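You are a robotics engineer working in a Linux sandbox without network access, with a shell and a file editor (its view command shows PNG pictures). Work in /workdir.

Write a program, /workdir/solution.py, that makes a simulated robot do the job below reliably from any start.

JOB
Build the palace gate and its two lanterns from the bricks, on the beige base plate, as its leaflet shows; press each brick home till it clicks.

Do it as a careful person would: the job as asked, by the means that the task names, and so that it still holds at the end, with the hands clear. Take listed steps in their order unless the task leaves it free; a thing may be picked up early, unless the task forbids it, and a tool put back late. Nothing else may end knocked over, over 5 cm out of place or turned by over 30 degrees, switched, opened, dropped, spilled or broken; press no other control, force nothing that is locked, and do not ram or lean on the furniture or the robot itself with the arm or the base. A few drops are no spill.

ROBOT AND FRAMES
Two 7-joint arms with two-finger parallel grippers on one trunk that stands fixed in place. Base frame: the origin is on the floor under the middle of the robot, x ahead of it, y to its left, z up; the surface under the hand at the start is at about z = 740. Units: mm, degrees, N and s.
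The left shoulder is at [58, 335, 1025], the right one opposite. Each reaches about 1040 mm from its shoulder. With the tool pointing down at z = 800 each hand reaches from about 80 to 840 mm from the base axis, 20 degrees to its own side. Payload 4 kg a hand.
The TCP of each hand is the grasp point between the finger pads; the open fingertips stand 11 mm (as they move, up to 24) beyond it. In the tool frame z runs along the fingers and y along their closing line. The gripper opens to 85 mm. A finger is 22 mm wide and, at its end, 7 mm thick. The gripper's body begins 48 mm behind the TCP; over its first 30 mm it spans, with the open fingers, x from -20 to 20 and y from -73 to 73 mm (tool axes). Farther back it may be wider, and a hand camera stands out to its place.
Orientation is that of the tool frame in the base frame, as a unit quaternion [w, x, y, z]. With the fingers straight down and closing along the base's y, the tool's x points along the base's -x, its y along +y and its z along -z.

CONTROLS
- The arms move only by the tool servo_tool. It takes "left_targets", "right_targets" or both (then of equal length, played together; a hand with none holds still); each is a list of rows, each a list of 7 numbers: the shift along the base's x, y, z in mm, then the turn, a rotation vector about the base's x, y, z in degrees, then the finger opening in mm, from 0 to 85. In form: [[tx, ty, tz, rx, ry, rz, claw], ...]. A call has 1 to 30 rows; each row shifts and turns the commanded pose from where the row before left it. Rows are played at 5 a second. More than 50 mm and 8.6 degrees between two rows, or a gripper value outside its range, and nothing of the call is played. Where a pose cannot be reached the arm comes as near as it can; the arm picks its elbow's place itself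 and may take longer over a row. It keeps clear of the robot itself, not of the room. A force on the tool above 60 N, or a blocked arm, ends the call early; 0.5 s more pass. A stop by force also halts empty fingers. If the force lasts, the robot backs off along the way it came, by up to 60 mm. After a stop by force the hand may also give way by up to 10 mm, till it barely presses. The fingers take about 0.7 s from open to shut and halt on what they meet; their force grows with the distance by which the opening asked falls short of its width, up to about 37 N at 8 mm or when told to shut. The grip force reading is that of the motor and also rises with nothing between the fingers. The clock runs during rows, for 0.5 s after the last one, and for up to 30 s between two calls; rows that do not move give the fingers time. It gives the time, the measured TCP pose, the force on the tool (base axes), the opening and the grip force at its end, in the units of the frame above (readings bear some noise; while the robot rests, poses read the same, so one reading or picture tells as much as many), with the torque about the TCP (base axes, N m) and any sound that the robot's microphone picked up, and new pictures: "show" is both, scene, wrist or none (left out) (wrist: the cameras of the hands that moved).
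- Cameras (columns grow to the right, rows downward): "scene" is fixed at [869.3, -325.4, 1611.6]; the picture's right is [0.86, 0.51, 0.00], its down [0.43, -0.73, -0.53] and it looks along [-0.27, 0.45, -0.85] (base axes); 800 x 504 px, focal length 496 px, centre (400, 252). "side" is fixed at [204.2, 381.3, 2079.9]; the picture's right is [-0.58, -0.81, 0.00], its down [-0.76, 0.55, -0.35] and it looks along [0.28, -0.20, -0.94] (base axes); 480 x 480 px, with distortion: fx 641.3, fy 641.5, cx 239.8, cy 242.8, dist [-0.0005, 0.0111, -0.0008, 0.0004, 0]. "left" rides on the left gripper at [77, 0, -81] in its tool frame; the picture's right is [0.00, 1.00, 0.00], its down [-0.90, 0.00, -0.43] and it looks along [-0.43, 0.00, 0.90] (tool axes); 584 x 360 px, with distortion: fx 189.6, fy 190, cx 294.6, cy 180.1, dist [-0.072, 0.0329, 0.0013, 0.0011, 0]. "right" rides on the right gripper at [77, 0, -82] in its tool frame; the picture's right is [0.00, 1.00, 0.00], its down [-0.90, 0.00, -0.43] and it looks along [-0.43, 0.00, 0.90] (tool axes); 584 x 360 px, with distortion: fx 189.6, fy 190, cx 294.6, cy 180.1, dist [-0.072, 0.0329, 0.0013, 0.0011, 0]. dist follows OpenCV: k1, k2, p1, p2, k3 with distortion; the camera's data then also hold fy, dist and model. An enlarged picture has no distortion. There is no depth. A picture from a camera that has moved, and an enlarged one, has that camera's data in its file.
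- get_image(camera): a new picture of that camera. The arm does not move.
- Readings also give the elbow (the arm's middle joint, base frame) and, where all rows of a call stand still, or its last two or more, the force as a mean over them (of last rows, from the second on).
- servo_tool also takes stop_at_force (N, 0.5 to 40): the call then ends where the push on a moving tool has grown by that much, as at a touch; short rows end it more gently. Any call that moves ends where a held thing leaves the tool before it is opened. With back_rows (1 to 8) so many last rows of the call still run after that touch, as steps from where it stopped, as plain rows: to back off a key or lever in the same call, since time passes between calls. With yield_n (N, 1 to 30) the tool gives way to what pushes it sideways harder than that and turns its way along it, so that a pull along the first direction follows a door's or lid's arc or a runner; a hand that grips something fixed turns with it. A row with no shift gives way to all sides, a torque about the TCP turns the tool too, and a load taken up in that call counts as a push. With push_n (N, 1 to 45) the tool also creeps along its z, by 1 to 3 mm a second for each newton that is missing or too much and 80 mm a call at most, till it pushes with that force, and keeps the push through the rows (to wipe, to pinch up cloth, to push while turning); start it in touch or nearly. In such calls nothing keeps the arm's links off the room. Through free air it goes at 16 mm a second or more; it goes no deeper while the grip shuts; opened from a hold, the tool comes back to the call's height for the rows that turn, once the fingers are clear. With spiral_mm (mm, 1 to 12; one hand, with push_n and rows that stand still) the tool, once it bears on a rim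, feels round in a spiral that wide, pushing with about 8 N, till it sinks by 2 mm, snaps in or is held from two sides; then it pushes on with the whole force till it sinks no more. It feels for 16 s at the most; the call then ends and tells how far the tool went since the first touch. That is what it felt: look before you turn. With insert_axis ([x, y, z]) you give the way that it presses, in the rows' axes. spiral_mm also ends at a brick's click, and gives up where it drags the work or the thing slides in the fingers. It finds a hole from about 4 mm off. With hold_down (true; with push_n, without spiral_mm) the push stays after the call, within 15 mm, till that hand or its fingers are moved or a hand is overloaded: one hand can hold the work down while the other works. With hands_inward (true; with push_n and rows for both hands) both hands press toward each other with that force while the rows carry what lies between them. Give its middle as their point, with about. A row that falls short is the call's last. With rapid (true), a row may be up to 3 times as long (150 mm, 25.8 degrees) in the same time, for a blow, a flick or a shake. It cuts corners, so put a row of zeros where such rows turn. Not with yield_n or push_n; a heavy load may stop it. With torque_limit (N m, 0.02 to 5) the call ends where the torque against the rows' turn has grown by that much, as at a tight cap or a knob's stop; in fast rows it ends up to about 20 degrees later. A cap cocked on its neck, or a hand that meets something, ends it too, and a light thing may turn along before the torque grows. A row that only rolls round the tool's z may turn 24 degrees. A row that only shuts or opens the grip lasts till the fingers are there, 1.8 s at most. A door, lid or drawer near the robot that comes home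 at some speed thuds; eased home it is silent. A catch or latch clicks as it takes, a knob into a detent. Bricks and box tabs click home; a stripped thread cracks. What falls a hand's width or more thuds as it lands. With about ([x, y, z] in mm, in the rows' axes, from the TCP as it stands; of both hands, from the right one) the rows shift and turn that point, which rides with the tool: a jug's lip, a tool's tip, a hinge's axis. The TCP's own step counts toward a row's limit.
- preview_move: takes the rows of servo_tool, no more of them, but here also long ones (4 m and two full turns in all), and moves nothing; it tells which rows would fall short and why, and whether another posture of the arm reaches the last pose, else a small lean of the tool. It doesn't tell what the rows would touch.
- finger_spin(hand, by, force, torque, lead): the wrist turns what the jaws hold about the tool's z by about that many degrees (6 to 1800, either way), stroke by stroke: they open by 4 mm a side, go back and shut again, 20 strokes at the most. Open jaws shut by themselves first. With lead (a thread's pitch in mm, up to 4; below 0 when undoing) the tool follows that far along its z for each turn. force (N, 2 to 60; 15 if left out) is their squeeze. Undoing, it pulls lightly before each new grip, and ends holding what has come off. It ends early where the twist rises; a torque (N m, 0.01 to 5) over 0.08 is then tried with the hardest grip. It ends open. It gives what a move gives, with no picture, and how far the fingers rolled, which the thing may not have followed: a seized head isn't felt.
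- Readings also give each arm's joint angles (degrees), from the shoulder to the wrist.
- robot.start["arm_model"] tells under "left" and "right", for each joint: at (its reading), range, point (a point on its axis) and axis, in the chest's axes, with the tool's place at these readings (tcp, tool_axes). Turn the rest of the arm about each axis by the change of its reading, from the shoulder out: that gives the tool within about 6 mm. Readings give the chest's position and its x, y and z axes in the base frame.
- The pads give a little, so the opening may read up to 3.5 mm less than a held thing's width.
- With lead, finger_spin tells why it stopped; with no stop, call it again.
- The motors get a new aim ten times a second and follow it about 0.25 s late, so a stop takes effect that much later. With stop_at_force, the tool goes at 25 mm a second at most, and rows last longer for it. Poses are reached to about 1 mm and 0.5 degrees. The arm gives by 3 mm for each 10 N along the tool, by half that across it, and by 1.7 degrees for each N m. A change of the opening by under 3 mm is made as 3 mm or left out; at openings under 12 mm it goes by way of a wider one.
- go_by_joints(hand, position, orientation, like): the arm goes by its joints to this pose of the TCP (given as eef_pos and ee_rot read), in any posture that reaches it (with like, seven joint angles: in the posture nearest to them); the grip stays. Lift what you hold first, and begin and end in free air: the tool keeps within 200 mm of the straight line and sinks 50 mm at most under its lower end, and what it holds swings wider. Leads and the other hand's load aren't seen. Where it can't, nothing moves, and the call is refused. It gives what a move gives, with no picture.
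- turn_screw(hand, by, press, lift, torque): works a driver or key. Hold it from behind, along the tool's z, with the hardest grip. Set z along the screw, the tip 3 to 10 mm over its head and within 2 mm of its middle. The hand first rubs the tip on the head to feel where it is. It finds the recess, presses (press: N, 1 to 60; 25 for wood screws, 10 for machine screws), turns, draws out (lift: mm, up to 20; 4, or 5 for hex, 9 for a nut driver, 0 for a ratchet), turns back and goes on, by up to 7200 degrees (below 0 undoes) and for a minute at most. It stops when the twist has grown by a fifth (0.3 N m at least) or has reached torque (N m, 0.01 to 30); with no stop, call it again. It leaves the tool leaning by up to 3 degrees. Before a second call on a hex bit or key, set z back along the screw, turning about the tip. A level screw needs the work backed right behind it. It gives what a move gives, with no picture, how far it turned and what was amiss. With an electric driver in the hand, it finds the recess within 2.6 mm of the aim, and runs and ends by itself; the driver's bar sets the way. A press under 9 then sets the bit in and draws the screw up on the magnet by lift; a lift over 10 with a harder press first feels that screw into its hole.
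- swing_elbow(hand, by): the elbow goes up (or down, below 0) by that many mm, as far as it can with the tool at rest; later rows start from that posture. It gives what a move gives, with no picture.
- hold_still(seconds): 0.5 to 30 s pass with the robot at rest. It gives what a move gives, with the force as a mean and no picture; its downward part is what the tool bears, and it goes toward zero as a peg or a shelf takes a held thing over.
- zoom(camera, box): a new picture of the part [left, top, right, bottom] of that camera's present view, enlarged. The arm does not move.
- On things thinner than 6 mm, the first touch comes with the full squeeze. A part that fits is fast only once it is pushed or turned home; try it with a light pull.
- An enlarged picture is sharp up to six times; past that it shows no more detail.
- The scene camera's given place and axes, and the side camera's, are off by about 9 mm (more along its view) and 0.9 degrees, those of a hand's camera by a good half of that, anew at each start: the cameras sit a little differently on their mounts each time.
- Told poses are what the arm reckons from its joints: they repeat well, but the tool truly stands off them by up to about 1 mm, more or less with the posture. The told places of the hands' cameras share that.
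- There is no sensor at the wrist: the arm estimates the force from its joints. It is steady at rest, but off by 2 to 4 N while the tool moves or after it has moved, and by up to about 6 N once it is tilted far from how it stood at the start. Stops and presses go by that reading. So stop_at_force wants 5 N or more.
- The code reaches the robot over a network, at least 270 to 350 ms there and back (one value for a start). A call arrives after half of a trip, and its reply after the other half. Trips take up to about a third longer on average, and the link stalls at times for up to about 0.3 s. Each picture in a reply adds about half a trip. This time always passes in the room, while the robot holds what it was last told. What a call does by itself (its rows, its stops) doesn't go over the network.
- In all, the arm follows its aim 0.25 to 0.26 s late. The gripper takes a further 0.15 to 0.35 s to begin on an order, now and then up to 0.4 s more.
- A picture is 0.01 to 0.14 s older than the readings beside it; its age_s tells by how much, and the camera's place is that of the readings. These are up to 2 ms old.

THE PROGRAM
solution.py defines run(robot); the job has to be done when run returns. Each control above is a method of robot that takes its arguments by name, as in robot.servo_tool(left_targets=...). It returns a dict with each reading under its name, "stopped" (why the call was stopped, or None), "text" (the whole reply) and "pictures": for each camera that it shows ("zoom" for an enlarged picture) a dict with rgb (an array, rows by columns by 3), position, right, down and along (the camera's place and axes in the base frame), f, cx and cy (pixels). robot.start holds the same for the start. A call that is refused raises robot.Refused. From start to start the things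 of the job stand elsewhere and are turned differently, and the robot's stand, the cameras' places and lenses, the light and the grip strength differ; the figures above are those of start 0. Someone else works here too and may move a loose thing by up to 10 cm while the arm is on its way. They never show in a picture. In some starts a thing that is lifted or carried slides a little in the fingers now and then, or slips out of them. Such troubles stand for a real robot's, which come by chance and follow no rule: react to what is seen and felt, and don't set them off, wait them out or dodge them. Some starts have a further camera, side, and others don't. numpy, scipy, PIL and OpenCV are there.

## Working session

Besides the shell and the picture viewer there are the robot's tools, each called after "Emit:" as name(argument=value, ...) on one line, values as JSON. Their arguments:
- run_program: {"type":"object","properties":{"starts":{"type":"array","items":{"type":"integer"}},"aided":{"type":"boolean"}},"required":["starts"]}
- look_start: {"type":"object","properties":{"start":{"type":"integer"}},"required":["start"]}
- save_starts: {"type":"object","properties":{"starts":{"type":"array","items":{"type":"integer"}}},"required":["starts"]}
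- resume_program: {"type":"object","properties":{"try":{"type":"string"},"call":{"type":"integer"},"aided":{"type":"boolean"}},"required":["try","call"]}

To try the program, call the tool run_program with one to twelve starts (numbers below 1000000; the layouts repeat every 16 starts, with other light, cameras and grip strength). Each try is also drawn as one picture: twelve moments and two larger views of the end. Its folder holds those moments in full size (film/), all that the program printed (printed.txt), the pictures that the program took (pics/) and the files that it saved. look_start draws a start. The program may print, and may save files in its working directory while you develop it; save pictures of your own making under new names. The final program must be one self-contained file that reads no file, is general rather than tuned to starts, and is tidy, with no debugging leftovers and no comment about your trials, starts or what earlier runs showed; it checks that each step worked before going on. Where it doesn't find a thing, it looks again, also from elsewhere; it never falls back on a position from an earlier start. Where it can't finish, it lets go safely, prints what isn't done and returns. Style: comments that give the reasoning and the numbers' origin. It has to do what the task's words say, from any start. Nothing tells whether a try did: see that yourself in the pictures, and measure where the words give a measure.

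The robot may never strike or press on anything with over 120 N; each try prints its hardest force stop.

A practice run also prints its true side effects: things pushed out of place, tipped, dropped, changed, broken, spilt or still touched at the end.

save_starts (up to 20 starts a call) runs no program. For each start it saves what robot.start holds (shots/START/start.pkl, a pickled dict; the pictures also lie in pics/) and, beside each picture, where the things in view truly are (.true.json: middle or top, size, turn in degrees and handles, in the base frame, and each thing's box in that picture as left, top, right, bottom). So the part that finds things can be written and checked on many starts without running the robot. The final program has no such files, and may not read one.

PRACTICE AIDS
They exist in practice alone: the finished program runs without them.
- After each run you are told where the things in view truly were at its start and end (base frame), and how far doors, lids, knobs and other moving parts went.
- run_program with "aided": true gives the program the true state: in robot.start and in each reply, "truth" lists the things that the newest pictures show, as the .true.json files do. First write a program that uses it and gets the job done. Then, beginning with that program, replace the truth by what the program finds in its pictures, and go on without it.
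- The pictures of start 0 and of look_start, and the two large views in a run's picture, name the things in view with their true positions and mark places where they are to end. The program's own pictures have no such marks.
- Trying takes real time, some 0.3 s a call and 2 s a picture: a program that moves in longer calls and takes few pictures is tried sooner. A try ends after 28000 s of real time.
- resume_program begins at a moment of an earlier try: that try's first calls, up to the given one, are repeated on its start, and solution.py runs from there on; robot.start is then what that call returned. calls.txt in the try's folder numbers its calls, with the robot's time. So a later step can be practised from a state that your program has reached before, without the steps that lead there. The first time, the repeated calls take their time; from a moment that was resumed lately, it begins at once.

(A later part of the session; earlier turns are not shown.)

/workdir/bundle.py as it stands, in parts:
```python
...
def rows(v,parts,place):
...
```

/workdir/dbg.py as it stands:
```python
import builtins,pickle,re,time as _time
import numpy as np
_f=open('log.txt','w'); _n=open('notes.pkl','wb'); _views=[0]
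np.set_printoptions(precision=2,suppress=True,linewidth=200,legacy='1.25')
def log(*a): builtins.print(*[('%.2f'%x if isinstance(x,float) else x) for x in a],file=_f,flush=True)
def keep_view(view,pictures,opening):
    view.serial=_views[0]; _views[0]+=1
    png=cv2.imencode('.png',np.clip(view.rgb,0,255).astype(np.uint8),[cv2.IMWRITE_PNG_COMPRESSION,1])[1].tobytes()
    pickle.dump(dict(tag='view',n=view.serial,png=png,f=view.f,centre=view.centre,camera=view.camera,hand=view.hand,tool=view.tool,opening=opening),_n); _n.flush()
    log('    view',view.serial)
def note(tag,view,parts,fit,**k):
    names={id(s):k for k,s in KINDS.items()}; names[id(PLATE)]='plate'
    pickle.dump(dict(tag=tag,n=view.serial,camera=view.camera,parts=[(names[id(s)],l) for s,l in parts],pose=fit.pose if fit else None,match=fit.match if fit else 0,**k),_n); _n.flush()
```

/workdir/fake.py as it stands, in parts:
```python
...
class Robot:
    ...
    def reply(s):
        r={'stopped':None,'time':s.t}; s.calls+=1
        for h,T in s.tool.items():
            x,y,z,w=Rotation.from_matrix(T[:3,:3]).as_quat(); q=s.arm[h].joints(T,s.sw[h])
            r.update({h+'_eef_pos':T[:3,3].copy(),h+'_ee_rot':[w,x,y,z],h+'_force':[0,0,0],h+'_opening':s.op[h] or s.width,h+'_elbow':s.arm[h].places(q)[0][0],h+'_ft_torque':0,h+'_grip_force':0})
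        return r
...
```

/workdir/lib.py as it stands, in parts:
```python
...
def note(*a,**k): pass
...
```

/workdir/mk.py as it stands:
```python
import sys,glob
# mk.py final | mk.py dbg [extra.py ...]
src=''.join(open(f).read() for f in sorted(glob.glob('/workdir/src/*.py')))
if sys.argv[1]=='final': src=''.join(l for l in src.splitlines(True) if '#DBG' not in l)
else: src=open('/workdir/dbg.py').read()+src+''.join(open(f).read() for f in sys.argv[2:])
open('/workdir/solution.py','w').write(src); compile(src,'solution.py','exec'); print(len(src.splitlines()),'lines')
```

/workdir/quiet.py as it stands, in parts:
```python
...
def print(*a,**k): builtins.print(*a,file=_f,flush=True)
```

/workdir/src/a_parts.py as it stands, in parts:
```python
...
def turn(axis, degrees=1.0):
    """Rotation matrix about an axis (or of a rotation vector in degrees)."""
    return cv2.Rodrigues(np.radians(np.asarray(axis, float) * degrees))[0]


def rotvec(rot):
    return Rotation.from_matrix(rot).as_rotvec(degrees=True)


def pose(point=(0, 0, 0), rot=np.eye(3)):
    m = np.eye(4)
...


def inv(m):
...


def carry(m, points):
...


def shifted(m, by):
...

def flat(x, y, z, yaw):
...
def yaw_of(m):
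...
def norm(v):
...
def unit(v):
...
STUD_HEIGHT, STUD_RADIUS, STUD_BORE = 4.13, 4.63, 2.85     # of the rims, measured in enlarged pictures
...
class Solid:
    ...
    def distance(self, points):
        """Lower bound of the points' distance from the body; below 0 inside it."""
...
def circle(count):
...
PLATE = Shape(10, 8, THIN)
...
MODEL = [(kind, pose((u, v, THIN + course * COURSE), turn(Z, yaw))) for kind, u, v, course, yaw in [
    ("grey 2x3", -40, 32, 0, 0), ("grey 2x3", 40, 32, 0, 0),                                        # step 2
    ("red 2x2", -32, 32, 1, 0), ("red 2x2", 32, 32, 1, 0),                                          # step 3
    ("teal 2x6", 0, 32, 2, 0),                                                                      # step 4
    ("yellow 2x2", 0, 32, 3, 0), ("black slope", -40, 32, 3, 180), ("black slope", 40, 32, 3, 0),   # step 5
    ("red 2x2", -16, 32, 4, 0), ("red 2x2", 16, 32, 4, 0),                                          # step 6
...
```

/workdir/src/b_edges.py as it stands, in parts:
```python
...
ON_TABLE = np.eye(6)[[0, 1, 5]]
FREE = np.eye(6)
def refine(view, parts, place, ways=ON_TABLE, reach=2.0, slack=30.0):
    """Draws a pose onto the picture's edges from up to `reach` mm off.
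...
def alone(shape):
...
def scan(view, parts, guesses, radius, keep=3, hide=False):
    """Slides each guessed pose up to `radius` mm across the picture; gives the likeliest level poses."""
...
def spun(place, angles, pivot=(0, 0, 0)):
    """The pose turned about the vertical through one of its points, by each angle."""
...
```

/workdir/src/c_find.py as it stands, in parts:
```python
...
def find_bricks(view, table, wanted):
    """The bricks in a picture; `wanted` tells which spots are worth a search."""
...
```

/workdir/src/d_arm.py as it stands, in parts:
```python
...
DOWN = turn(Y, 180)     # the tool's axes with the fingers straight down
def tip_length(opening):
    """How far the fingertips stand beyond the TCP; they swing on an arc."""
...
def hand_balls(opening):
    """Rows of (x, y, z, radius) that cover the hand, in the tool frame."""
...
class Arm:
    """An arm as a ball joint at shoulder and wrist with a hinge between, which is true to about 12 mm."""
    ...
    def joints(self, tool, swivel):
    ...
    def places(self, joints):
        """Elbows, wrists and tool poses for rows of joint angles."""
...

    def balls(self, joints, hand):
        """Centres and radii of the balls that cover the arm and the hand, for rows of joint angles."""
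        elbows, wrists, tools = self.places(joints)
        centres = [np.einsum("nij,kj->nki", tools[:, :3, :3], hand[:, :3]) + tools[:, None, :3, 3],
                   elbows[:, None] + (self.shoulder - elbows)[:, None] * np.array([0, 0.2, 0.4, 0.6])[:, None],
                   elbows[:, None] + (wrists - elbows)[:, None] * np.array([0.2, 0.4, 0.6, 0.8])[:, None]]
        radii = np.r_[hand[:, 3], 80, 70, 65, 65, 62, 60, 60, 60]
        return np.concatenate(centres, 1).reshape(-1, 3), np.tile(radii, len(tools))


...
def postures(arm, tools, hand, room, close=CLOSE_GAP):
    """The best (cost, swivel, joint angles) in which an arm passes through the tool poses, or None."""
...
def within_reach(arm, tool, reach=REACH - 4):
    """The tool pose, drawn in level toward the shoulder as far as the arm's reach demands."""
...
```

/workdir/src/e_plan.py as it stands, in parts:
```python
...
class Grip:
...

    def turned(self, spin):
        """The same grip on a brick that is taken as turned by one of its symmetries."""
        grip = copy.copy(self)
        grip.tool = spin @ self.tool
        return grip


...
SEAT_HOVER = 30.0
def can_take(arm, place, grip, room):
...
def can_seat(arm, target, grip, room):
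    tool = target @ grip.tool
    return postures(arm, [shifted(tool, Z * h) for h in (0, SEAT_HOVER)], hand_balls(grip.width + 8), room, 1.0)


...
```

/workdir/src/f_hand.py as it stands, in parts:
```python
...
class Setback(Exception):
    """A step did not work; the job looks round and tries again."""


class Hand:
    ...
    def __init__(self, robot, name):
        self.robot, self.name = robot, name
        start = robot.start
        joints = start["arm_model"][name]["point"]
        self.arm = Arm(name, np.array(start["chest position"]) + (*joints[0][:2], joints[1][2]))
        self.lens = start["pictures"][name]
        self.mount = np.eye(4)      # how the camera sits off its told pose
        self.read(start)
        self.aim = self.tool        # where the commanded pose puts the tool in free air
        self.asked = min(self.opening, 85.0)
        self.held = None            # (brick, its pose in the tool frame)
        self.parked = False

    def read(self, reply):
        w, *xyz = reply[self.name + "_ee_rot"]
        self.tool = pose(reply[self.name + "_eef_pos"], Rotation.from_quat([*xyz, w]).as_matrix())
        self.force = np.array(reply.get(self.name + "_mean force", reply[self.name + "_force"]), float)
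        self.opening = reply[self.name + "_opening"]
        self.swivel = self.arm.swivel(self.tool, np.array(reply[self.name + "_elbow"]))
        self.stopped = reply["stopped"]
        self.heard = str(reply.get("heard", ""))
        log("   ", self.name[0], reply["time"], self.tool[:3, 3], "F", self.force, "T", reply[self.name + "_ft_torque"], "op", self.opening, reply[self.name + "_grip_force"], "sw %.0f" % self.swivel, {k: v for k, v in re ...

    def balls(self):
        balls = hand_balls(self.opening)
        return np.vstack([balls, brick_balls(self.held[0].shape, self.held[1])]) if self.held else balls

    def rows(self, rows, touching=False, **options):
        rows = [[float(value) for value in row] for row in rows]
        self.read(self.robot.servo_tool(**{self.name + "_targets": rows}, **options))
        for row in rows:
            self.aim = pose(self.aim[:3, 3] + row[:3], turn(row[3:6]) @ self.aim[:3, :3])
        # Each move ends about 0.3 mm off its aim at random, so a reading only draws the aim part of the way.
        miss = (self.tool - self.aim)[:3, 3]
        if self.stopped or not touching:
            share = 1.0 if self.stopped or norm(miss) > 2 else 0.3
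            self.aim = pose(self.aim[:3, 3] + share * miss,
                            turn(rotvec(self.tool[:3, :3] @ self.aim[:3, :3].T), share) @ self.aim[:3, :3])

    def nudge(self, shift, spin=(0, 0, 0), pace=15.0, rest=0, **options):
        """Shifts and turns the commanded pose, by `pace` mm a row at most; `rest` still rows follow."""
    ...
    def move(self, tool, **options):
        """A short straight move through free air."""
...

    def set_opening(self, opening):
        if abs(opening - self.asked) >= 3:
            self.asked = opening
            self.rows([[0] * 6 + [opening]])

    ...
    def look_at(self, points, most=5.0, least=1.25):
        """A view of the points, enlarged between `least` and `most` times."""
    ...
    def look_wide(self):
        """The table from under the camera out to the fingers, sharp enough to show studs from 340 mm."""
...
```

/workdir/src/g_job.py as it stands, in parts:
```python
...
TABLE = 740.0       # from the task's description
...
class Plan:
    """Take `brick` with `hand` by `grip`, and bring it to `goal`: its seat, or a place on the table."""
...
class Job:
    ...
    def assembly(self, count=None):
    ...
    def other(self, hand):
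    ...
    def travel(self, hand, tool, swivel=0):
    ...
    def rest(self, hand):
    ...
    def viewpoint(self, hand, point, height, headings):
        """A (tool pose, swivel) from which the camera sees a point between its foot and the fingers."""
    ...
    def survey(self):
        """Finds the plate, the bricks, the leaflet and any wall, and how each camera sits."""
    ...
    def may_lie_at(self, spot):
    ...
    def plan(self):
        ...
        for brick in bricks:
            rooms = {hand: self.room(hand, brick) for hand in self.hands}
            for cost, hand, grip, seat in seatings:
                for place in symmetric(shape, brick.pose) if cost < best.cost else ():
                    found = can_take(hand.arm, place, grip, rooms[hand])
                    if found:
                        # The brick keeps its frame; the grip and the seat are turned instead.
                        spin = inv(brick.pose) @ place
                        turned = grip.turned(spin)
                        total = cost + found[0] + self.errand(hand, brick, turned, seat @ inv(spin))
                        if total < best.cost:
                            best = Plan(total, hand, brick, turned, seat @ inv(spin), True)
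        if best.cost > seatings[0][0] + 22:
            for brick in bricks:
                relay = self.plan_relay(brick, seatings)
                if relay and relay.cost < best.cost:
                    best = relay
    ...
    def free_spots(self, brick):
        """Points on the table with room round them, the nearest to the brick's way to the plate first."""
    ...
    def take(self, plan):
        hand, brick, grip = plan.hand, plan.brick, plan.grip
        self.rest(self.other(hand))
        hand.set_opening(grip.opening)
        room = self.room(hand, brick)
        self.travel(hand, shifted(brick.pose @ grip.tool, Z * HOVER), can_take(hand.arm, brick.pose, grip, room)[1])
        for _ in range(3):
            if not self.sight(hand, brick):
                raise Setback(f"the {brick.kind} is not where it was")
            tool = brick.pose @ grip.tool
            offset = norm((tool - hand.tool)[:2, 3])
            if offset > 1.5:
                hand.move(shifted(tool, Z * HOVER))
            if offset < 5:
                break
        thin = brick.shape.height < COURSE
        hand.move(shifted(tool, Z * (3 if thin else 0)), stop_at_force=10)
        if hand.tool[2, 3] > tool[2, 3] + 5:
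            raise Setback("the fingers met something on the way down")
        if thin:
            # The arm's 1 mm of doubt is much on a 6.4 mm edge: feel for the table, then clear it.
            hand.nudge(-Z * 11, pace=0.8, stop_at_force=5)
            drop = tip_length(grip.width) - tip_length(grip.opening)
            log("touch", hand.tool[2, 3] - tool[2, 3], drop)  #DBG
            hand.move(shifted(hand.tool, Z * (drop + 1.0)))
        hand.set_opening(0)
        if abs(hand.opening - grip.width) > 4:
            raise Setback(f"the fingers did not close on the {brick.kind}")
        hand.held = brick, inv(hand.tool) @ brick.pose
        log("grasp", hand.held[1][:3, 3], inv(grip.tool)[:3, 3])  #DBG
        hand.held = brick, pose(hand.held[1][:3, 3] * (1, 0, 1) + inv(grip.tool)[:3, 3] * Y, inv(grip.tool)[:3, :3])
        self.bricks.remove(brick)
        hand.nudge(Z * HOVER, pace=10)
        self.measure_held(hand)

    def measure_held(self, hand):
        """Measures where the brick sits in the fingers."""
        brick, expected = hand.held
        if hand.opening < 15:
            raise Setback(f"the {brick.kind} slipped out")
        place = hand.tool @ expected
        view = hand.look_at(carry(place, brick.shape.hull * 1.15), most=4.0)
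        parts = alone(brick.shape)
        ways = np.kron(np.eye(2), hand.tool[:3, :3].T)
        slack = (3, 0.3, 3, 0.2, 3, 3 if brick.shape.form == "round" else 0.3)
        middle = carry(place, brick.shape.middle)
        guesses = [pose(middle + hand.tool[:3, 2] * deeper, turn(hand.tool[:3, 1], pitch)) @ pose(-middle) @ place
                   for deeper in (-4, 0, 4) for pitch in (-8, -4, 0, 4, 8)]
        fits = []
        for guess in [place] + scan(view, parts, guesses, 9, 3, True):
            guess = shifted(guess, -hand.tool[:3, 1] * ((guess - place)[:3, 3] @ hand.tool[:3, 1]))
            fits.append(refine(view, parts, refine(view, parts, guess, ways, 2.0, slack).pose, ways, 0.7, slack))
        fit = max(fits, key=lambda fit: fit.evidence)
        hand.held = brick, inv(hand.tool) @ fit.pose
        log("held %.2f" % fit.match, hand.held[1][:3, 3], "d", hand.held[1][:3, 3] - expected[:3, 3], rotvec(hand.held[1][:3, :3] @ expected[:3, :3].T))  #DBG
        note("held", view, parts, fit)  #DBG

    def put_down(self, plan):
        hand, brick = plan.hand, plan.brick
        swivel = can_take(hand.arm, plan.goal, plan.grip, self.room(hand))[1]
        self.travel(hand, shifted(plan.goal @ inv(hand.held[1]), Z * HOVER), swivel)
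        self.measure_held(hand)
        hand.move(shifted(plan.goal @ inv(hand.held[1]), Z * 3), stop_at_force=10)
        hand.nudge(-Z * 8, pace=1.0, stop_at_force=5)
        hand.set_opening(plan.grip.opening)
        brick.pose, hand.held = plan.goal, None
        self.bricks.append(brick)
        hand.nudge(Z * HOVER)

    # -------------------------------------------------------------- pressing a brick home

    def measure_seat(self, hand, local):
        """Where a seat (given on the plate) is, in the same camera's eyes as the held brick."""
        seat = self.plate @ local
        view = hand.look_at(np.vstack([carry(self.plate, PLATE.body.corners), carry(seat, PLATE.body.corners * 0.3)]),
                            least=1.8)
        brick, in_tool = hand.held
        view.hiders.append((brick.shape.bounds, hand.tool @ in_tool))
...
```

```bash
cd /workdir && cat > tr.py <<'E'
import sys,re,numpy as np
for r in sys.argv[1:]:
    o=[]
    for l in open(f'runs/{r}/log.txt'):
        if l.startswith('   P') or l.startswith('   U'):
            a=[np.array(x.split(),float) for x in re.findall(r'\[([^\]]*)\]',l)]; o.append('%s%.0f:%.1f'%('U' if 'U' in l else '',a[2][2],a[0][2]))
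        elif l.startswith('CONTACT'): o=[l[8:].strip()]
        elif l.startswith('RESULT'): print(r[4:],' '.join(o),'CLICK' if 'True' in l else '')
E
python3 tr.py 014_start{6,10,3}; grep -A12 "PLAN 6" runs/014_start10/log.txt | cut -c1-150;  grep -B6 -A3 "left the tool" runs/014_start3/log.txt | cut -c1-250|head -12; grep -m1 "op 31" runs/014_start3/log.txt
```

```text
start6 0 grey 2x3 [-0.34  2.52  4.15] 6:4.1 11:4.0 14:4.0 17:4.0 22:4.0 23:3.4 24:1.7 27:0.9 31:0.6 33:-2.6 32:-2.6 37:-2.6 39:-2.6 44:-2.6 
start6 0 grey 2x3 [-0.5  -0.    3.86] 7:3.9 9:3.8 14:3.8 17:3.8 22:3.8 26:3.8 29:3.8 33:3.8 36:3.8 41:3.8 
start6 0 grey 2x3 [-0.7  -0.36  3.65] 4:3.6 9:3.6 12:3.7 15:3.7 20:3.6 23:3.6 28:3.6 31:3.6 34:3.6 39:3.5 42:3.5 
start10 0 grey 2x3 [-0.69  1.19  3.92] 7:3.8 10:3.8 13:3.8 16:3.8 20:3.7 23:3.7 26:3.7 29:3.7 32:3.6 36:3.6 39:3.4 41:3.2 
start10 0 grey 2x3 [-0.37 -0.54  3.11] 5:2.4 7:2.2 10:2.0 13:1.9 15:1.4 16:-0.9 20:-1.0 22:-1.1 25:-1.1 28:-1.3 CLICK
start10 1 grey 2x3 [0.66 2.7  3.93] 4:3.5 7:3.4 12:3.1 14:2.9 17:2.5 16:-0.1 CLICK
start10 2 red 2x2 [-0.76 -0.16  3.41] 2:3.4 6:3.4 9:3.4 14:3.3 16:3.3 19:3.3 24:3.4 27:3.3 30:3.3 34:3.2 37:3.2 40:3.2 
start10 2 red 2x2 [-1.69 -0.08  4.08] 5:3.5 7:3.2 9:2.5 11:1.0 14:1.0 18:0.9 22:0.9 25:0.9 28:0.2 CLICK
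start10 3 red 2x2 [-1.41  0.29  3.91] 5:3.9 8:3.9 12:3.8 15:3.8 18:3.6 23:3.5 25:3.5 28:3.3 33:3.2 36:3.3 39:3.2 43:3.0 
start10 3 red 2x2 [-2.03  0.74  6.4 ] 9:5.9 9:3.4 12:3.3 15:3.3 18:3.3 22:3.2 25:3.1 CLICK
start10 4 teal 2x6 [ 0.12 -0.2   4.06] 7:4.0 11:3.9 14:3.8 16:3.5 19:3.5 19:0.9 23:0.9 26:0.8 28:0.5 CLICK
start10 5 yellow 2x2 [-0.31 -0.39  4.17] 8:4.2 11:4.2 16:4.2 19:4.2 22:4.1 26:4.1 28:4.0 32:3.8 36:3.7 39:3.6 41:3.5 
start10 5 yellow 2x2 [-0.92  0.54  2.62] 8:2.4 11:2.1 10:-0.3 13:-0.4 CLICK
start3 0 grey 2x3 [0.17 1.49 3.1 ] 2:2.9 5:2.9 10:2.8 13:2.6 12:-0.0 CLICK
start3 1 grey 2x3 [1.5  2.25 3.12] 1:3.0 4:2.9 8:2.6 11:2.4 11:-0.2 CLICK
PLAN 6 black slope [ 430.41 -108.09  749.6 ] right final lean 0 0 w 32 cost 7
    r 1024.80 [559.  -28.3 863. ] F [-1.28  0.29 -0.27] T [-0.13, -0.08, 0.01] op 47.20 0.00 sw 1 
travel right [[423.0, -111.0, 863.0], [423.0, -111.0, 805.0]]
    r 1030.80 [ 423.7 -111.5  862.7] F [-0.1  0.1 -0.5] T [-0.05, -0.01, -0.01] op 47.20 0.10 sw 1 
    r 1032.40 [ 423.5 -111.3  805.1] F [-1.   0.1  2.6] T [0.07, -0.21, -0.07] op 47.20 0.00 sw 1 
    view 88
sight black slope ('0.73', array([-1.42,  0.06, -0.07]), -0.17155525618260603)
    r 1034.00 [ 421.4 -111.5  805.9] F [-0.5 -0.1  1. ] T [0.15, -0.11, -0.01] op 47.20 0.00 sw 1 
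    r 1036.40 [ 420.8 -111.5  766.8] F [0.  0.7 1.5] T [0.01, -0.04, 0.11] op 47.20 0.10 sw 1 
    r 1038.30 [ 421.1 -111.4  767.2] F [0.05 0.67 1.48] T [0.0, -0.01, 0.11] op 0.00 34.90 sw 1 
SETBACK the fingers did not close on the black slope
    l 353.30 [411.9 -74.8 767.2] F [1.31 0.98 1.76] T [-0.24, 0.46, 0.04] op 31.70 30.90 sw 3 
grasp [-0.52  0.22 27.2 ] [ 0.    0.   27.32]
    l 354.90 [411.4 -74.4 805.4] F [-1.6  0.1 -0.4] T [-0.05, -0.05, -0.24] op 31.70 30.30 sw 3 
    view 36
held 0.69 [-1.19  0.61 28.3 ] d [-0.67  0.61  1.1 ] [ 0.26 -0.65 -0.4 ]
travel left [[552.0, 115.0, 824.0]]
    l 357.70 [543.2  97.5 822.1] F [0.  0.5 1.7] T [0.05, -0.09, 0.04] op 0.00 19.00 sw 2 {'stopped': 'stopped (left hand): the held thing left the tool; the commanded pose is now the measured one', 'stopped (left hand)': 'the held thing left the too
SETBACK the left arm stopped on its way (stopped (left hand): the held thing left the tool; the commanded pose is now the measured one)
    l 100.00 [478.7 -53.4 770.4] F [-0.37  0.03  2.07] T [0.07, 0.03, 0.21] op 31.70 30.50 sw 1 
```

```bash
cd /workdir
cat > cm.py <<'E'
import sys,re,numpy as np
np.set_printoptions(precision=2,suppress=True,linewidth=170)
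for r in sys.argv[1:]:
    L=open(f'runs/{r}/log.txt').read().splitlines(); rows=[]
    for i,l in enumerate(L):
        if l.startswith('   P'):
            m=L[i-1]; a=[np.array(x.replace(',',' ').split(),float) for x in re.findall(r'\[([^\]]*)\]',m)[:3]]; side=1 if m.split()[0]=='l' else -1
            rows.append(np.r_[a[0],a[1]])
        elif l.startswith('RESULT'):
            R=np.array(rows); rows=[]; o=R[0,:2]-(60,330*side); d=np.linalg.norm(o); o/=d; s=np.array([-o[1],o[0]])*side
            k=min(len(R)-1,7); D=R[k]-R[0]
            print(r[9:],l[7:22],'r %.0f z %.0f n %d'%(d,R[0,2],k),'cmd z %.1f out %.1f'%(-2.5*k,-.3*k),'moved out %.1f side %.1f z %.1f'%(D[:2]@o,D[:2]@s,D[2]),'F out %.1f side %.1f z %.1f'%(D[3:5]@o,D[3:5]@s,D[5]))
E
python3 cm.py 014_start{6,10,3}
```

```text
6 0 grey 2x3 Fals r 577 z 781 n 7 cmd z -17.5 out -2.1 moved out 0.7 side -0.0 z -3.3 F out -5.0 side 0.2 z 20.5
6 0 grey 2x3 Fals r 576 z 774 n 7 cmd z -17.5 out -2.1 moved out 0.0 side 0.0 z -0.1 F out -7.1 side -0.4 z 26.8
6 0 grey 2x3 Fals r 574 z 774 n 7 cmd z -17.5 out -2.1 moved out 0.1 side -0.1 z -0.1 F out -7.4 side -0.4 z 26.8
10 0 grey 2x3 Fals r 652 z 779 n 7 cmd z -17.5 out -2.1 moved out 0.4 side 0.0 z -0.1 F out -5.5 side -0.2 z 22.5
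10 0 grey 2x3 True r 650 z 778 n 7 cmd z -17.5 out -2.1 moved out 0.4 side 0.3 z -3.5 F out -4.4 side 0.3 z 16.8
10 1 grey 2x3 True r 586 z 780 n 5 cmd z -12.5 out -1.5 moved out 0.0 side 0.1 z -3.6 F out -3.3 side -0.1 z 12.6
10 2 red 2x2 False r 585 z 797 n 7 cmd z -17.5 out -2.1 moved out 0.4 side -0.3 z -0.1 F out -5.1 side -0.6 z 25.1
10 2 red 2x2 True  r 584 z 797 n 7 cmd z -17.5 out -2.1 moved out 0.3 side -0.2 z -2.6 F out -5.3 side -0.4 z 20.1
10 3 red 2x2 False r 585 z 798 n 7 cmd z -17.5 out -2.1 moved out 1.3 side 0.0 z -0.6 F out -4.2 side 0.2 z 23.3
10 3 red 2x2 True  r 584 z 799 n 6 cmd z -15.0 out -1.8 moved out 0.3 side 0.2 z -2.8 F out -3.5 side 1.4 z 16.3
10 4 teal 2x6 True r 612 z 820 n 7 cmd z -17.5 out -2.1 moved out 0.3 side -0.0 z -3.1 F out -3.7 side 0.0 z 19.0
10 5 yellow 2x2 Fa r 585 z 836 n 7 cmd z -17.5 out -2.1 moved out 0.9 side -0.1 z -0.4 F out -5.1 side -0.3 z 23.5
10 5 yellow 2x2 Tr r 583 z 835 n 3 cmd z -7.5 out -0.9 moved out 0.3 side 0.2 z -2.8 F out -1.1 side -0.6 z 4.9
3 0 grey 2x3 True r 533 z 780 n 4 cmd z -10.0 out -1.2 moved out 0.3 side 0.2 z -2.9 F out -2.0 side -0.2 z 10.3
3 1 grey 2x3 True r 584 z 779 n 4 cmd z -10.0 out -1.2 moved out 0.3 side -0.2 z -3.2 F out 0.3 side 0.3 z 10.1
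```

```bash
cd /workdir
python3 - <<'E'
p='src/d_arm.py'; s=open(p).read()
s=s.replace('''    def balls(self, joints, hand):
        """Centres''','''    def give(self, tool, swivel, force):
        """The shift and the turn by which the tool yields to a force: each joint is a spring, and so is the tool."""
        elbows, wrists, _ = self.places(self.joints(tool, swivel))
        shift, spin = 0.15 * force + 0.18 * (force @ tool[:3, 2]) * tool[:3, 2], np.zeros(3)
        for joint, softness in ((self.shoulder, 1e-6), (elbows[0], 1e-6), (wrists[0], 2.8e-6)):     # rad / N mm
            lever = tool[:3, 3] - joint
            bend = softness * np.cross(lever, force)
            shift, spin = shift + np.cross(bend, lever), spin + np.degrees(bend)
        return shift, spin

    def balls(self, joints, hand):
        """Centres''')
open(p,'w').write(s)
p='src/f_hand.py'; s=open(p).read()
s=s.replace('''        self.heard = str(reply.get("heard", ""))
''','''        self.squeeze = reply[self.name + "_grip_force"]
        self.clicks += str(reply.get("heard", "")).count("click")
''')
s=s.replace('''        self.read(start)
        self.aim''','''        self.clicks = 0
        self.read(start)
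        self.aim''')
s=s.replace('''    def set_opening(self''','''    def through(self, aims, rest=2):
        """Takes the commanded pose through these poses, one a row, while the tool may be held back by a touch."""
        steps = [[*(b - a)[:3, 3], *rotvec(b[:3, :3] @ a[:3, :3].T), self.asked]
                 for a, b in zip([self.aim, *aims], aims)]
        self.rows(steps + [[0] * 6 + [self.asked]] * rest, touching=True)

    def leaning(self, tool, push):
        """The aim that makes the tool, held at this pose, push straight down with so many newtons."""
        shift, spin = self.arm.give(tool, self.swivel, Z * push)
        return pose(tool[:3, 3] - shift, turn(-spin) @ tool[:3, :3])

    def set_opening(self''')
open(p,'w').write(s)
p='src/e_plan.py'; s=open(p).read()
s=s.replace('''    return postures(arm, [shifted(tool, Z * h) for h in (0, SEAT_HOVER)], hand_balls(grip.width + 8), room, 1.0)''','''    hand = np.vstack([hand_balls(grip.width), hand_balls(grip.width + 10)])
    return postures(arm, [shifted(tool, Z * h) for h in (0, SEAT_HOVER)], hand, room, 1.0)''')
open(p,'w').write(s)
E
python3 - <<'E'
import os; os.chdir('/workdir')
from lib import *
a=Arm('left',(60,330,1025))
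for x,y,z in ((582,-60,780),(550,100,900),(450,200,780),(720,0,780)):
    t=pose((x,y,z),DOWN); s,r=a.give(t,0,Z*1.); o=unit((t[:3,3]-a.shoulder)*(1,1,0)); s2,r2=a.give(t,0,o); print(s@o,s[2],norm(r)*25,s2@o,a.give(t,0,np.cross(Z,o))[0]@np.cross(Z,o))
E
grep -h "heard" runs/014_start10/log.txt | cut -c1-200 | head -3; cat fake.py | head -60
```

```text
0.28604420698861743 0.8344497308630655 1.3381520423140072 0.6782915819378592 1.182741312800925
0.19443758526704222 0.7009199653939291 1.175188323840283 0.6401017652193862 1.0110217306133151
0.19261688236187566 0.5239966706770836 0.8153181549926445 0.8160948810228728 1.0100915516999562
0.2786835050859907 0.9767358607153425 1.5377715943900538 0.5622037395900655 1.208939600305408
    l 295.70 [582.1 -58.  774.4] F [-5.75  4.42 29.09] T [-0.01, 0.02, 0.23] op 31.60 43.90 sw 3 {'heard': 'click'}
    r 409.80 [537.   10.1 776.4] F [-3.41 -1.07 17.31] T [-0.22, 0.04, -0.11] op 31.60 43.80 sw 3 {'heard': 'click'}
    r 614.60 [574.  -52.4 793.9] F [-8.   -1.28 29.92] T [-0.44, -0.17, -0.13] op 31.60 43.20 sw 3 {'heard': 'click'}
from lib import *
import lib,sys
class Refused(Exception): pass
class Robot:
    Refused=Refused
    def __init__(s):
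        s.start=pickle.load(open('shots/0/start.pkl','rb')); s.t=0; s.calls=0; s.high=0
        s.arm={h:Arm(h,(60,330*k,1025)) for h,k in (('left',1),('right',-1))}
        s.tool={h:toolpose(s.start,h) for h in s.arm}; s.sw={h:s.arm[h].swivel(s.tool[h],np.array(s.start[h+'_elbow'])) for h in s.arm}; s.op={h:85. for h in s.arm}; s.width=31.7
    def reply(s):
        r={'stopped':None,'time':s.t}; s.calls+=1
        for h,T in s.tool.items():
            x,y,z,w=Rotation.from_matrix(T[:3,:3]).as_quat(); q=s.arm[h].joints(T,s.sw[h])
            r.update({h+'_eef_pos':T[:3,3].copy(),h+'_ee_rot':[w,x,y,z],h+'_force':[0,0,0],h+'_opening':s.op[h] or s.width,h+'_elbow':s.arm[h].places(q)[0][0],h+'_ft_torque':0,h+'_grip_force':0})
        return r
    def servo_tool(s,**k):
        for h in s.arm:
            for r in k.get(h+'_targets',[]):
                s.tool[h]=pose(s.tool[h][:3,3]+r[:3],turn(r[3:6])@s.tool[h][:3,:3]); s.op[h]=r[6]; s.t+=.2
        s.t+=.9; return s.reply()
    def go_by_joints(s,hand,position,orientation,like):
        a=s.arm[hand]; q0=a.joints(s.tool[hand],s.sw[hand]); e,_,T=a.places(np.array(like))
        s.tool[hand]=pose(position,Rotation.from_quat([*orientation[1:],orientation[0]]).as_matrix()); s.sw[hand]=a.swivel(s.tool[hand],e[0])
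        s.t+=1.3+abs(q0-like).max()/25; return s.reply()
W=pickle.load(open('data/world.pkl','rb'))
class B(Brick):
    def __init__(s,k,p): s.kind,s.shape,s.pose,s.quality=k,KINDS[k],p,1
def mkjob(s):
    w=W[s]; r=Robot(); j=Job(r)
    j.fixtures=[(LEAFLET,w['leaflet']),(WALL,w['wall'] if w['wall'] is not None else flat(600,560,740,0))]
    j.bricks=[B(k,p) for k,p,q in w['bricks']]; j.plate=w['plate']
    j.ground=cv2.convexHull(np.float32([b.middle for b in j.bricks]+list(carry(j.plate,PLATE.body.corners)))[:,:2].copy())
    return r,j
if __name__=='__main__':
  for s in map(int,sys.argv[1:]) if sys.argv[1:] else range(16):
    r,j=mkjob(s); t=time.time(); out=[]
    try:
        for h,y in zip(j.hands,(377,-37)): j.travel(h,pose((590,y,1000),turn(Z,90*h.arm.side)@DOWN))
        for h in j.hands[::-1]:
            j.rest(j.other(h)); n=0
            for headings,height in (((280,260,300),150),((190,170,210),125),((90,110,70),150)):
                st=j.viewpoint(h,j.plate[:2,3],height,headings)
                if st: j.travel(h,*st); n+=1
            out.append('cal%d'%n)
        j.plate=min(symmetric(PLATE,j.plate),key=j.effort)
        j.sight=lambda h,b:True; j.measure_held=lambda h:None; j.measure_seat=lambda h,l:j.plate@l; j.press=lambda h,l,s:h.nudge(-Z*8)
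        while j.built<20:
            p=j.plan(); r.width=p.grip.width
            out.append((p.hand.name[0].upper() if p.final else '['+p.hand.name[0])+('%d'%p.grip.lean if p.grip.lean else '')+('r%d'%p.grip.roll if p.grip.roll else '')+('w' if p.grip.width>40 else '')+('' if p.final else ' '+p.brick.kind.replace(' ','')[:7]+']'))
            j.take(p); (j.seat if p.final else j.put_down)(p)
            if len(out)>45: break
    except Setback as e: out.append('SETBACK '+str(e))
    print(s,'cpu %.0f sim %.0f calls %d'%(time.time()-t,r.t,r.calls),' '.join(out))
```

```bash
cd /workdir && python3 - <<'E'
p='src/g_job.py'; s=open(p).read()
a=s.index("    # -------------------------------------------------------------- pressing a brick home")
s=s[:a]+'''    def set_aside(self, hand):
        """Puts what the hand holds back on the table, the way it lay."""
        brick, in_tool = hand.held
        grip, room = hand.grip.holding(in_tool), self.room(hand)
        for _, spot in self.free_spots(brick)[:60]:
            for yaw in range(0, 360, 45):
                place = flat(*spot[:2], TABLE, yaw_of(brick.pose) + yaw)
                if can_take(hand.arm, place, grip, room):
                    return self.put_down(Plan(0, hand, brick, grip, place, False))
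        raise Setback(f"there is no place to put the {brick.kind} down")

    # -------------------------------------------------------------- pressing a brick home

    def measure_seat(self, hand, local):
        """Where a seat (given on the plate) is, in the same camera's eyes as the held brick."""
        seat = self.plate @ local
        view = hand.look_at(np.vstack([carry(self.plate, PLATE.body.corners), carry(seat, PLATE.body.corners * 0.3)]),
                            least=1.8)
        brick, in_tool = hand.held
        view.hiders.append((brick.shape.bounds, hand.tool @ in_tool))
        parts = self.assembly()
        guess = scan(view, parts, spun(self.plate, (-2, -1, 0, 1, 2)), 7, 1, True)[0]
        fit = refine(view, parts, guess, FREE[[0, 1, 2, 5]], 2.0, (30, 30, 1, 30))
        fit = refine(view, parts, fit.pose, FREE, 0.8, (30, 30, 1, 0.2, 0.2, 30))
        log("seat %.2f %.2f" % (fit.match, fit.share), fit.pose[:3, 3] - self.plate[:3, 3], rotvec(fit.pose[:3, :3] @ self.plate[:3, :3].T))  #DBG
        note("seat", view, parts, fit)  #DBG
        if fit.match < 0.45:
            raise Setback("the plate is not where it was", self.plate[:3, 3])
        self.plate = flat(*fit.pose[:2, 3], TABLE, yaw_of(fit.pose))
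        seat = fit.pose @ local
        return flat(*seat[:3, 3], yaw_of(seat))

    def measure_home(self, hand, local):
        """The tool's pose with the held brick home."""
        self.measure_held(hand)
        return self.measure_seat(hand, local) @ inv(hand.held[1])

    def feel_for_studs(self, hand, home, radius):
        """Sets the brick on the studs with 3.5 N and circles, till it drops 1 mm onto their rounded rims.

        It has to be within about 0.5 mm for that. Once it is, it takes the light plate along.
        """
        shape, in_tool = hand.held[0].shape, hand.held[1]
        rim = shifted(home, Z * STUD_HEIGHT)
        middle = carry(rim @ in_tool, (0, 0, 0))
        twist = np.degrees(0.2 * radius / shape.half[0]) * (shape.half[0] > 20)
        aims = [rim, hand.leaning(rim, 3.5), hand.leaning(rim, 3.5)]
        for k, r in enumerate([*np.linspace(1.0, radius, 18), radius / 2, 0]):
            step = turn(Z, 55 * k) @ X * r
            about = pose(middle + step, turn(Z, twist * np.sin(k * 1.7) * (r > 0))) @ pose(-middle)
            aims.append(hand.leaning(about @ rim, 3.5))
        hand.through(aims)

    def push_home(self, hand, limit):
        """Pushes straight down in steps of 6 N till the brick clicks; gives how far the tool sank."""
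        top, clicks = hand.tool[2, 3], hand.clicks
        for push in np.linspace(12, limit, max(int((limit - 12) / 6 + 1.5), 2)):
            aim = hand.leaning(hand.tool, push)
            hand.through([pose((aim[:3, 3] + hand.aim[:3, 3]) / 2, aim[:3, :3]), aim])
            log("   P %.0f" % push, "%.1f" % (top - hand.tool[2, 3]), hand.force, hand.clicks - clicks)  #DBG
            if hand.clicks > clicks or hand.stopped or (push > 22 and top - hand.tool[2, 3] < 0.3):
                break
        sunk = top - hand.tool[2, 3]
        hand.through([hand.leaning(hand.tool, 2)])
        return sunk

    def press(self, hand, local):
        """Presses the held brick onto its studs as far as the grip allows."""
        own = MODEL[self.built][1][:3, 3]
        # A neighbour in the same course leaves 0.3 mm of room, so the brick passes its top 2 mm aside.
        aside = sum((unit(own - other[:3, 3]) for _, other in MODEL[:self.built]
                     if other[2, 3] == own[2] and norm(own - other[:3, 3]) < 50), np.zeros(3))
        aside = self.plate[:3, :3] @ aside * 2
        home = self.measure_home(hand, local)
        if norm((home - hand.tool)[:2, 3]) > 2 or aside.any():
            hand.move(shifted(home, Z * SEAT_HOVER + aside))
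        hand.move(shifted(home, Z * 7.5 + aside), stop_at_force=10)
        if hand.stopped:
            raise Setback("the brick met something on the way down", home[:3, 3])
        for radius in (2.4, 2.8, 3.2, 3.6, 3.6):
            hand.move(shifted(home, Z * 7))
            self.feel_for_studs(hand, home, radius)
            first = home  #DBG
            home = self.measure_home(hand, local)
            miss = (hand.tool - home)[:3, 3]
            log("LANDED", self.built, radius, "moved", (hand.tool - first)[:3, 3] @ hand.tool[:3, :3], "miss", miss @ hand.tool[:3, :3], rotvec(hand.tool[:3, :3] @ home[:3, :3].T))  #DBG
            if norm(miss[:2]) < 1.5 and miss[2] < STUD_HEIGHT + 1.5:
                # The pads hold about as many newtons along them as the grip force reads.
                sunk = self.push_home(hand, min(0.85 * hand.squeeze, 32))
                log("PUSHED", self.built, hand.held[0].kind, "%.1f" % sunk, "clicks", hand.clicks, "grip", hand.squeeze)  #DBG
                if hand.clicks:
                    return
                if sunk > 0.3:
                    home = self.measure_home(hand, local)
                    miss = (hand.tool - home)[:3, 3]
                    log("AFTER", miss @ hand.tool[:3, :3])  #DBG
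                    if norm(miss[:2]) < 1.5 and miss[2] < STUD_HEIGHT - 0.7:
                        return
            hand.move(shifted(hand.tool, Z * 4))
        raise Setback(f"the {hand.held[0].kind} would not go onto its studs", home[:3, 3])

    def press_on_top(self, hand, brick):
        """Finishes a brick that has not clicked, with the shut fingertips on its studs."""
        shape, axes = brick.shape, hand.tool[:3, :3]
        hand.set_opening(0)
        spots = (-12,) if shape.form == "slope" else (0, -24, 24) if shape.half[0] > 30 else (0,)
        for x in spots:
            top = carry(brick.pose, (x, 0, shape.height + 2 * STUD_HEIGHT))
            tool = pose(top - axes[:, 2] * tip_length(0) + Z * 11 * abs(axes[2, 0]), axes)
            hand.move(shifted(tool, Z * 6))
            hand.nudge(-Z * 16, pace=1.5, stop_at_force=6)
            self.push_home(hand, 42)
            log("ONTOP", self.built, x, hand.clicks)  #DBG
            hand.move(shifted(tool, Z * 10))
            if hand.clicks:
                return

    def seat(self, plan):
        hand, brick = plan.hand, plan.brick
        local = inv(self.plate) @ plan.goal
        found = can_seat(hand.arm, plan.goal, plan.grip.holding(hand.held[1]), self.room(hand))
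        if not found:
            raise Setback(f"the {brick.kind} sits badly in the fingers", hand.tool[:3, 3])
        self.travel(hand, shifted(plan.goal @ inv(hand.held[1]), Z * SEAT_HOVER), found[1])
        hand.clicks = 0
        self.press(hand, local)
        if hand.clicks: h2 = self.measure_home(hand, local); log("HOME", self.built, brick.kind, (hand.tool - h2)[:3, 3] @ hand.tool[:3, :3])  #DBG
        hand.let_go(plan.grip.width + 10)
        brick.pose = self.plate @ local
        hand.nudge(Z * 30)
        if not hand.clicks:
            self.press_on_top(hand, brick)
        if not hand.clicks:
            self.bricks.append(brick)
            raise Setback(f"the {brick.kind} did not click", brick.middle)
        self.built += 1

    # -------------------------------------------------------------- after a setback

    def look_round(self, point):
        """Looks at the table round a point and puts the list of loose bricks right."""
        hand = min(self.hands, key=lambda hand: norm(hand.arm.shoulder[:2] - point[:2]) + 100 * hand.parked)
        self.rest(self.other(hand))
        hand.set_opening(85)
        stop = self.viewpoint(hand, point, 220, (180, 230, 130, 270, 90))
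        if stop is None:
            raise Setback("a place cannot be looked at")
        self.travel(hand, *stop)
        view = hand.look_wide()
        note("round", view, self.assembly(), None, plate=self.plate, point=point, bricks=[(b.kind, b.pose) for b in self.bricks])  #DBG
        kept = []
        for brick in self.bricks:
            fit = refine(view, alone(brick.shape), brick.pose, ON_TABLE, 3.0)
            if fit.share < 0.7 or fit.match > 0.4:
                kept.append(brick)
        found = find_bricks(view, TABLE, lambda spot: self.may_lie_at(spot) and all(
            brick.distance([*spot[:2], TABLE + 3]) > 4 for brick in kept))
        log("ROUND gone", [(b.kind, b.middle) for b in self.bricks if b not in kept], "found", [(b.kind, b.middle) for b in found])  #DBG
        self.bricks = kept + found
        if not found: hand.look_at(np.array([*point[:2], TABLE]) + circle(8) * 70)  #DBG

    def recover(self, setback):
        for hand in self.hands:
            if not hand.parked:
                hand.move(within_reach(hand.arm, shifted(hand.tool, Z * 30)))
        for hand in self.hands:
            if hand.held:
                self.set_aside(hand)
        if setback.point is None:
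            raise setback
        self.look_round(setback.point)

    def build(self):
        setbacks = 0
        while self.built < len(MODEL):
            try:
                plan = self.plan()
                log("PLAN", self.built, plan.brick.kind, plan.brick.middle, plan.hand.name, "final" if plan.final else plan.goal[:2, 3], "lean", plan.grip.lean, plan.grip.roll, "w %.0f cost %.0f" % (plan.grip.width, plan.cost))  #DBG
                self.take(plan)
                if plan.final:
                    self.seat(plan)
                else:
                    self.put_down(plan)
            except Setback as setback:
                log("SETBACK", self.built, setback)  #DBG
                setbacks += 1
                if setbacks > 10:
                    raise
                self.recover(setback)


def run(robot):
    job = Job(robot)
    try:
        job.survey()
        job.build()
        for hand in job.hands:
            job.rest(hand)
    except Setback as setback:
        log("GAVE UP", job.built, setback)  #DBG
        print(f"Not finished, {job.built} bricks are home: {setback}")
'''
s=s.replace('''                raise Setback(f"the {brick.kind} is not where it was")''','''                raise Setback(f"the {brick.kind} is not where it was", brick.middle)''')
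s=s.replace('''            raise Setback("the fingers met something on the way down")''','''            raise Setback("the fingers met something on the way down", brick.middle)''')
s=s.replace('''            raise Setback(f"the fingers did not close on the {brick.kind}")
        hand.held = brick, inv(hand.tool) @ brick.pose
        log("grasp", hand.held[1][:3, 3], inv(grip.tool)[:3, 3])  #DBG
        hand.held = brick, pose(hand.held[1][:3, 3] * (1, 0, 1) + inv(grip.tool)[:3, 3] * Y, inv(grip.tool)[:3, :3])
''','''            hand.set_opening(grip.opening)
            raise Setback(f"the fingers did not close on the {brick.kind}", brick.middle)
        # Shutting, the fingers have centred the brick and turned it square to them.
        found, meant = inv(hand.tool) @ brick.pose, inv(grip.tool)
        hand.held, hand.grip = (brick, pose(found[:3, 3] * (1, 0, 1) + meant[:3, 3] * Y, meant[:3, :3])), grip
''')
s=s.replace('''        if hand.opening < 15:
            raise Setback(f"the {brick.kind} slipped out")
''','')
s=s.replace('''        note("held", view, parts, fit)  #DBG
''','''        note("held", view, parts, fit)  #DBG
''')
s=s.replace('''        hand.set_opening(plan.grip.opening)
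        brick.pose, hand.held = plan.goal, None
''','''        hand.let_go(plan.grip.opening)
        brick.pose = plan.goal
''')
s=s.replace('''        swivel = can_take(hand.arm, plan.goal, plan.grip, self.room(hand))[1]
''','''        swivel = can_take(hand.arm, plan.goal, plan.grip, self.room(hand))[1]
''')
open(p,'w').write(s)

p='src/f_hand.py'; s=open(p).read()
s=s.replace('''    """A step did not work; the job looks round and tries again."""
''','''    """A step did not work; the job looks round `point` and tries again."""

    def __init__(self, what, point=None):
        super().__init__(what)
        self.point = point
''')
s=s.replace('''        self.held = None            # (brick, its pose in the tool frame)
''','''        self.held = None            # (brick, its pose in the tool frame)
        self.grip = None
''')
s=s.replace('''    def balls(self):
        balls = hand_balls''','''    def check_load(self):
        if self.held and self.opening < self.grip.width - 5:
            brick, self.held = self.held[0], None
            raise Setback(f"the {brick.kind} slipped out", self.tool[:3, 3])

    def let_go(self, opening):
        self.held = None
        self.set_opening(opening)

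    def balls(self):
        balls = hand_balls''')
s=s.replace('''share) @ self.aim[:3, :3])
''','''share) @ self.aim[:3, :3])
        self.check_load()
''')
s=s.replace('''            self.aim = self.tool
            if self.stopped or norm(self.tool[:3, 3] - tool[:3, 3]) > 6:
                raise Setback(f"the {self.name} arm stopped on its way ({self.stopped})")''','''            self.aim = self.tool
            self.check_load()
            if self.stopped or norm(self.tool[:3, 3] - tool[:3, 3]) > 6:
                raise Setback(f"the {self.name} arm stopped on its way ({self.stopped})", self.tool[:3, 3])''')
s=s.replace('''"sw %.0f" % self.swivel,''','''"sw %.0f" % self.swivel,''')
s=s.replace('''        self.check_load()

    def nudge''','''        if touching: log("    AIM", (self.tool - self.aim)[:3, 3], rotvec(self.tool[:3, :3] @ self.aim[:3, :3].T))  #DBG
        self.check_load()

    def nudge''')
open(p,'w').write(s)

p='src/e_plan.py'; s=open(p).read()
s=s.replace('''    def turned(self, spin):
        """The same grip on a brick that is taken as turned by one of its symmetries."""
        grip = copy.copy(self)
        grip.tool = spin @ self.tool
        return grip
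''','''    def holding(self, in_tool):
        """The same grip with the brick at this pose in the tool frame."""
        grip = copy.copy(self)
        grip.tool = inv(in_tool)
        return grip
''')
open(p,'w').write(s)
p='src/g_job.py'; s=open(p).read()
s=s.replace("turned = grip.turned(spin)","turned = grip.holding(inv(spin @ grip.tool))")
open(p,'w').write(s)
E
sed -i 's/j.sight=lambda h,b:True.*/j.sight=lambda h,b:True; j.measure_held=lambda h:None; j.measure_seat=lambda h,l:j.plate@l; j.push_home=lambda h,l:setattr(h,"clicks",1) or 3; j.feel_for_studs=lambda h,home,r:h.move(shifted(home,Z*3))/' fake.py
python3 fake.py 0 3 6 && python3 mk.py dbg
```

```text
0 cpu 4 sim 91 calls 34 cal3 cal3 L L SETBACK the place of the red 2x2 is out of reach
3 cpu 5 sim 127 calls 45 cal3 cal3 L [l-8r10w grey2x3] L SETBACK the place of the red 2x2 is out of reach
6 cpu 5 sim 109 calls 40 cal3 cal3 R L10 SETBACK the place of the red 2x2 is out of reach
1691 lines
```

```bash
cd /workdir && python3 - <<'E'
p='src/e_plan.py'; s=open(p).read()
s=s.replace('''    hand = np.vstack([hand_balls(grip.width), hand_balls(grip.width + 10)])
    return postures(arm, [shifted(tool, Z * h) for h in (0, SEAT_HOVER)], hand, room, 1.0)''','''    return postures(arm, [shifted(tool, Z * h) for h in (0, SEAT_HOVER)], hand_balls(grip.width + 8), room, 1.0)''')
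open(p,'w').write(s)
E
python3 fake.py 0 3 6 && python3 mk.py dbg
```

```text
0 cpu 8 sim 564 calls 297 cal3 cal3 L L L L L R R L L R L [l16w blacksl] R [l-16w blacksl] L R L L L L-5 L R
3 cpu 8 sim 520 calls 278 cal3 cal3 L [l-8r10w grey2x3] L L L L L L L L R L L R L L L-5 L L-15 L R
6 cpu 5 sim 518 calls 278 cal3 cal3 R L10 L L L R R L R R L L L R R-10 L10 L L5 L L
1690 lines
```

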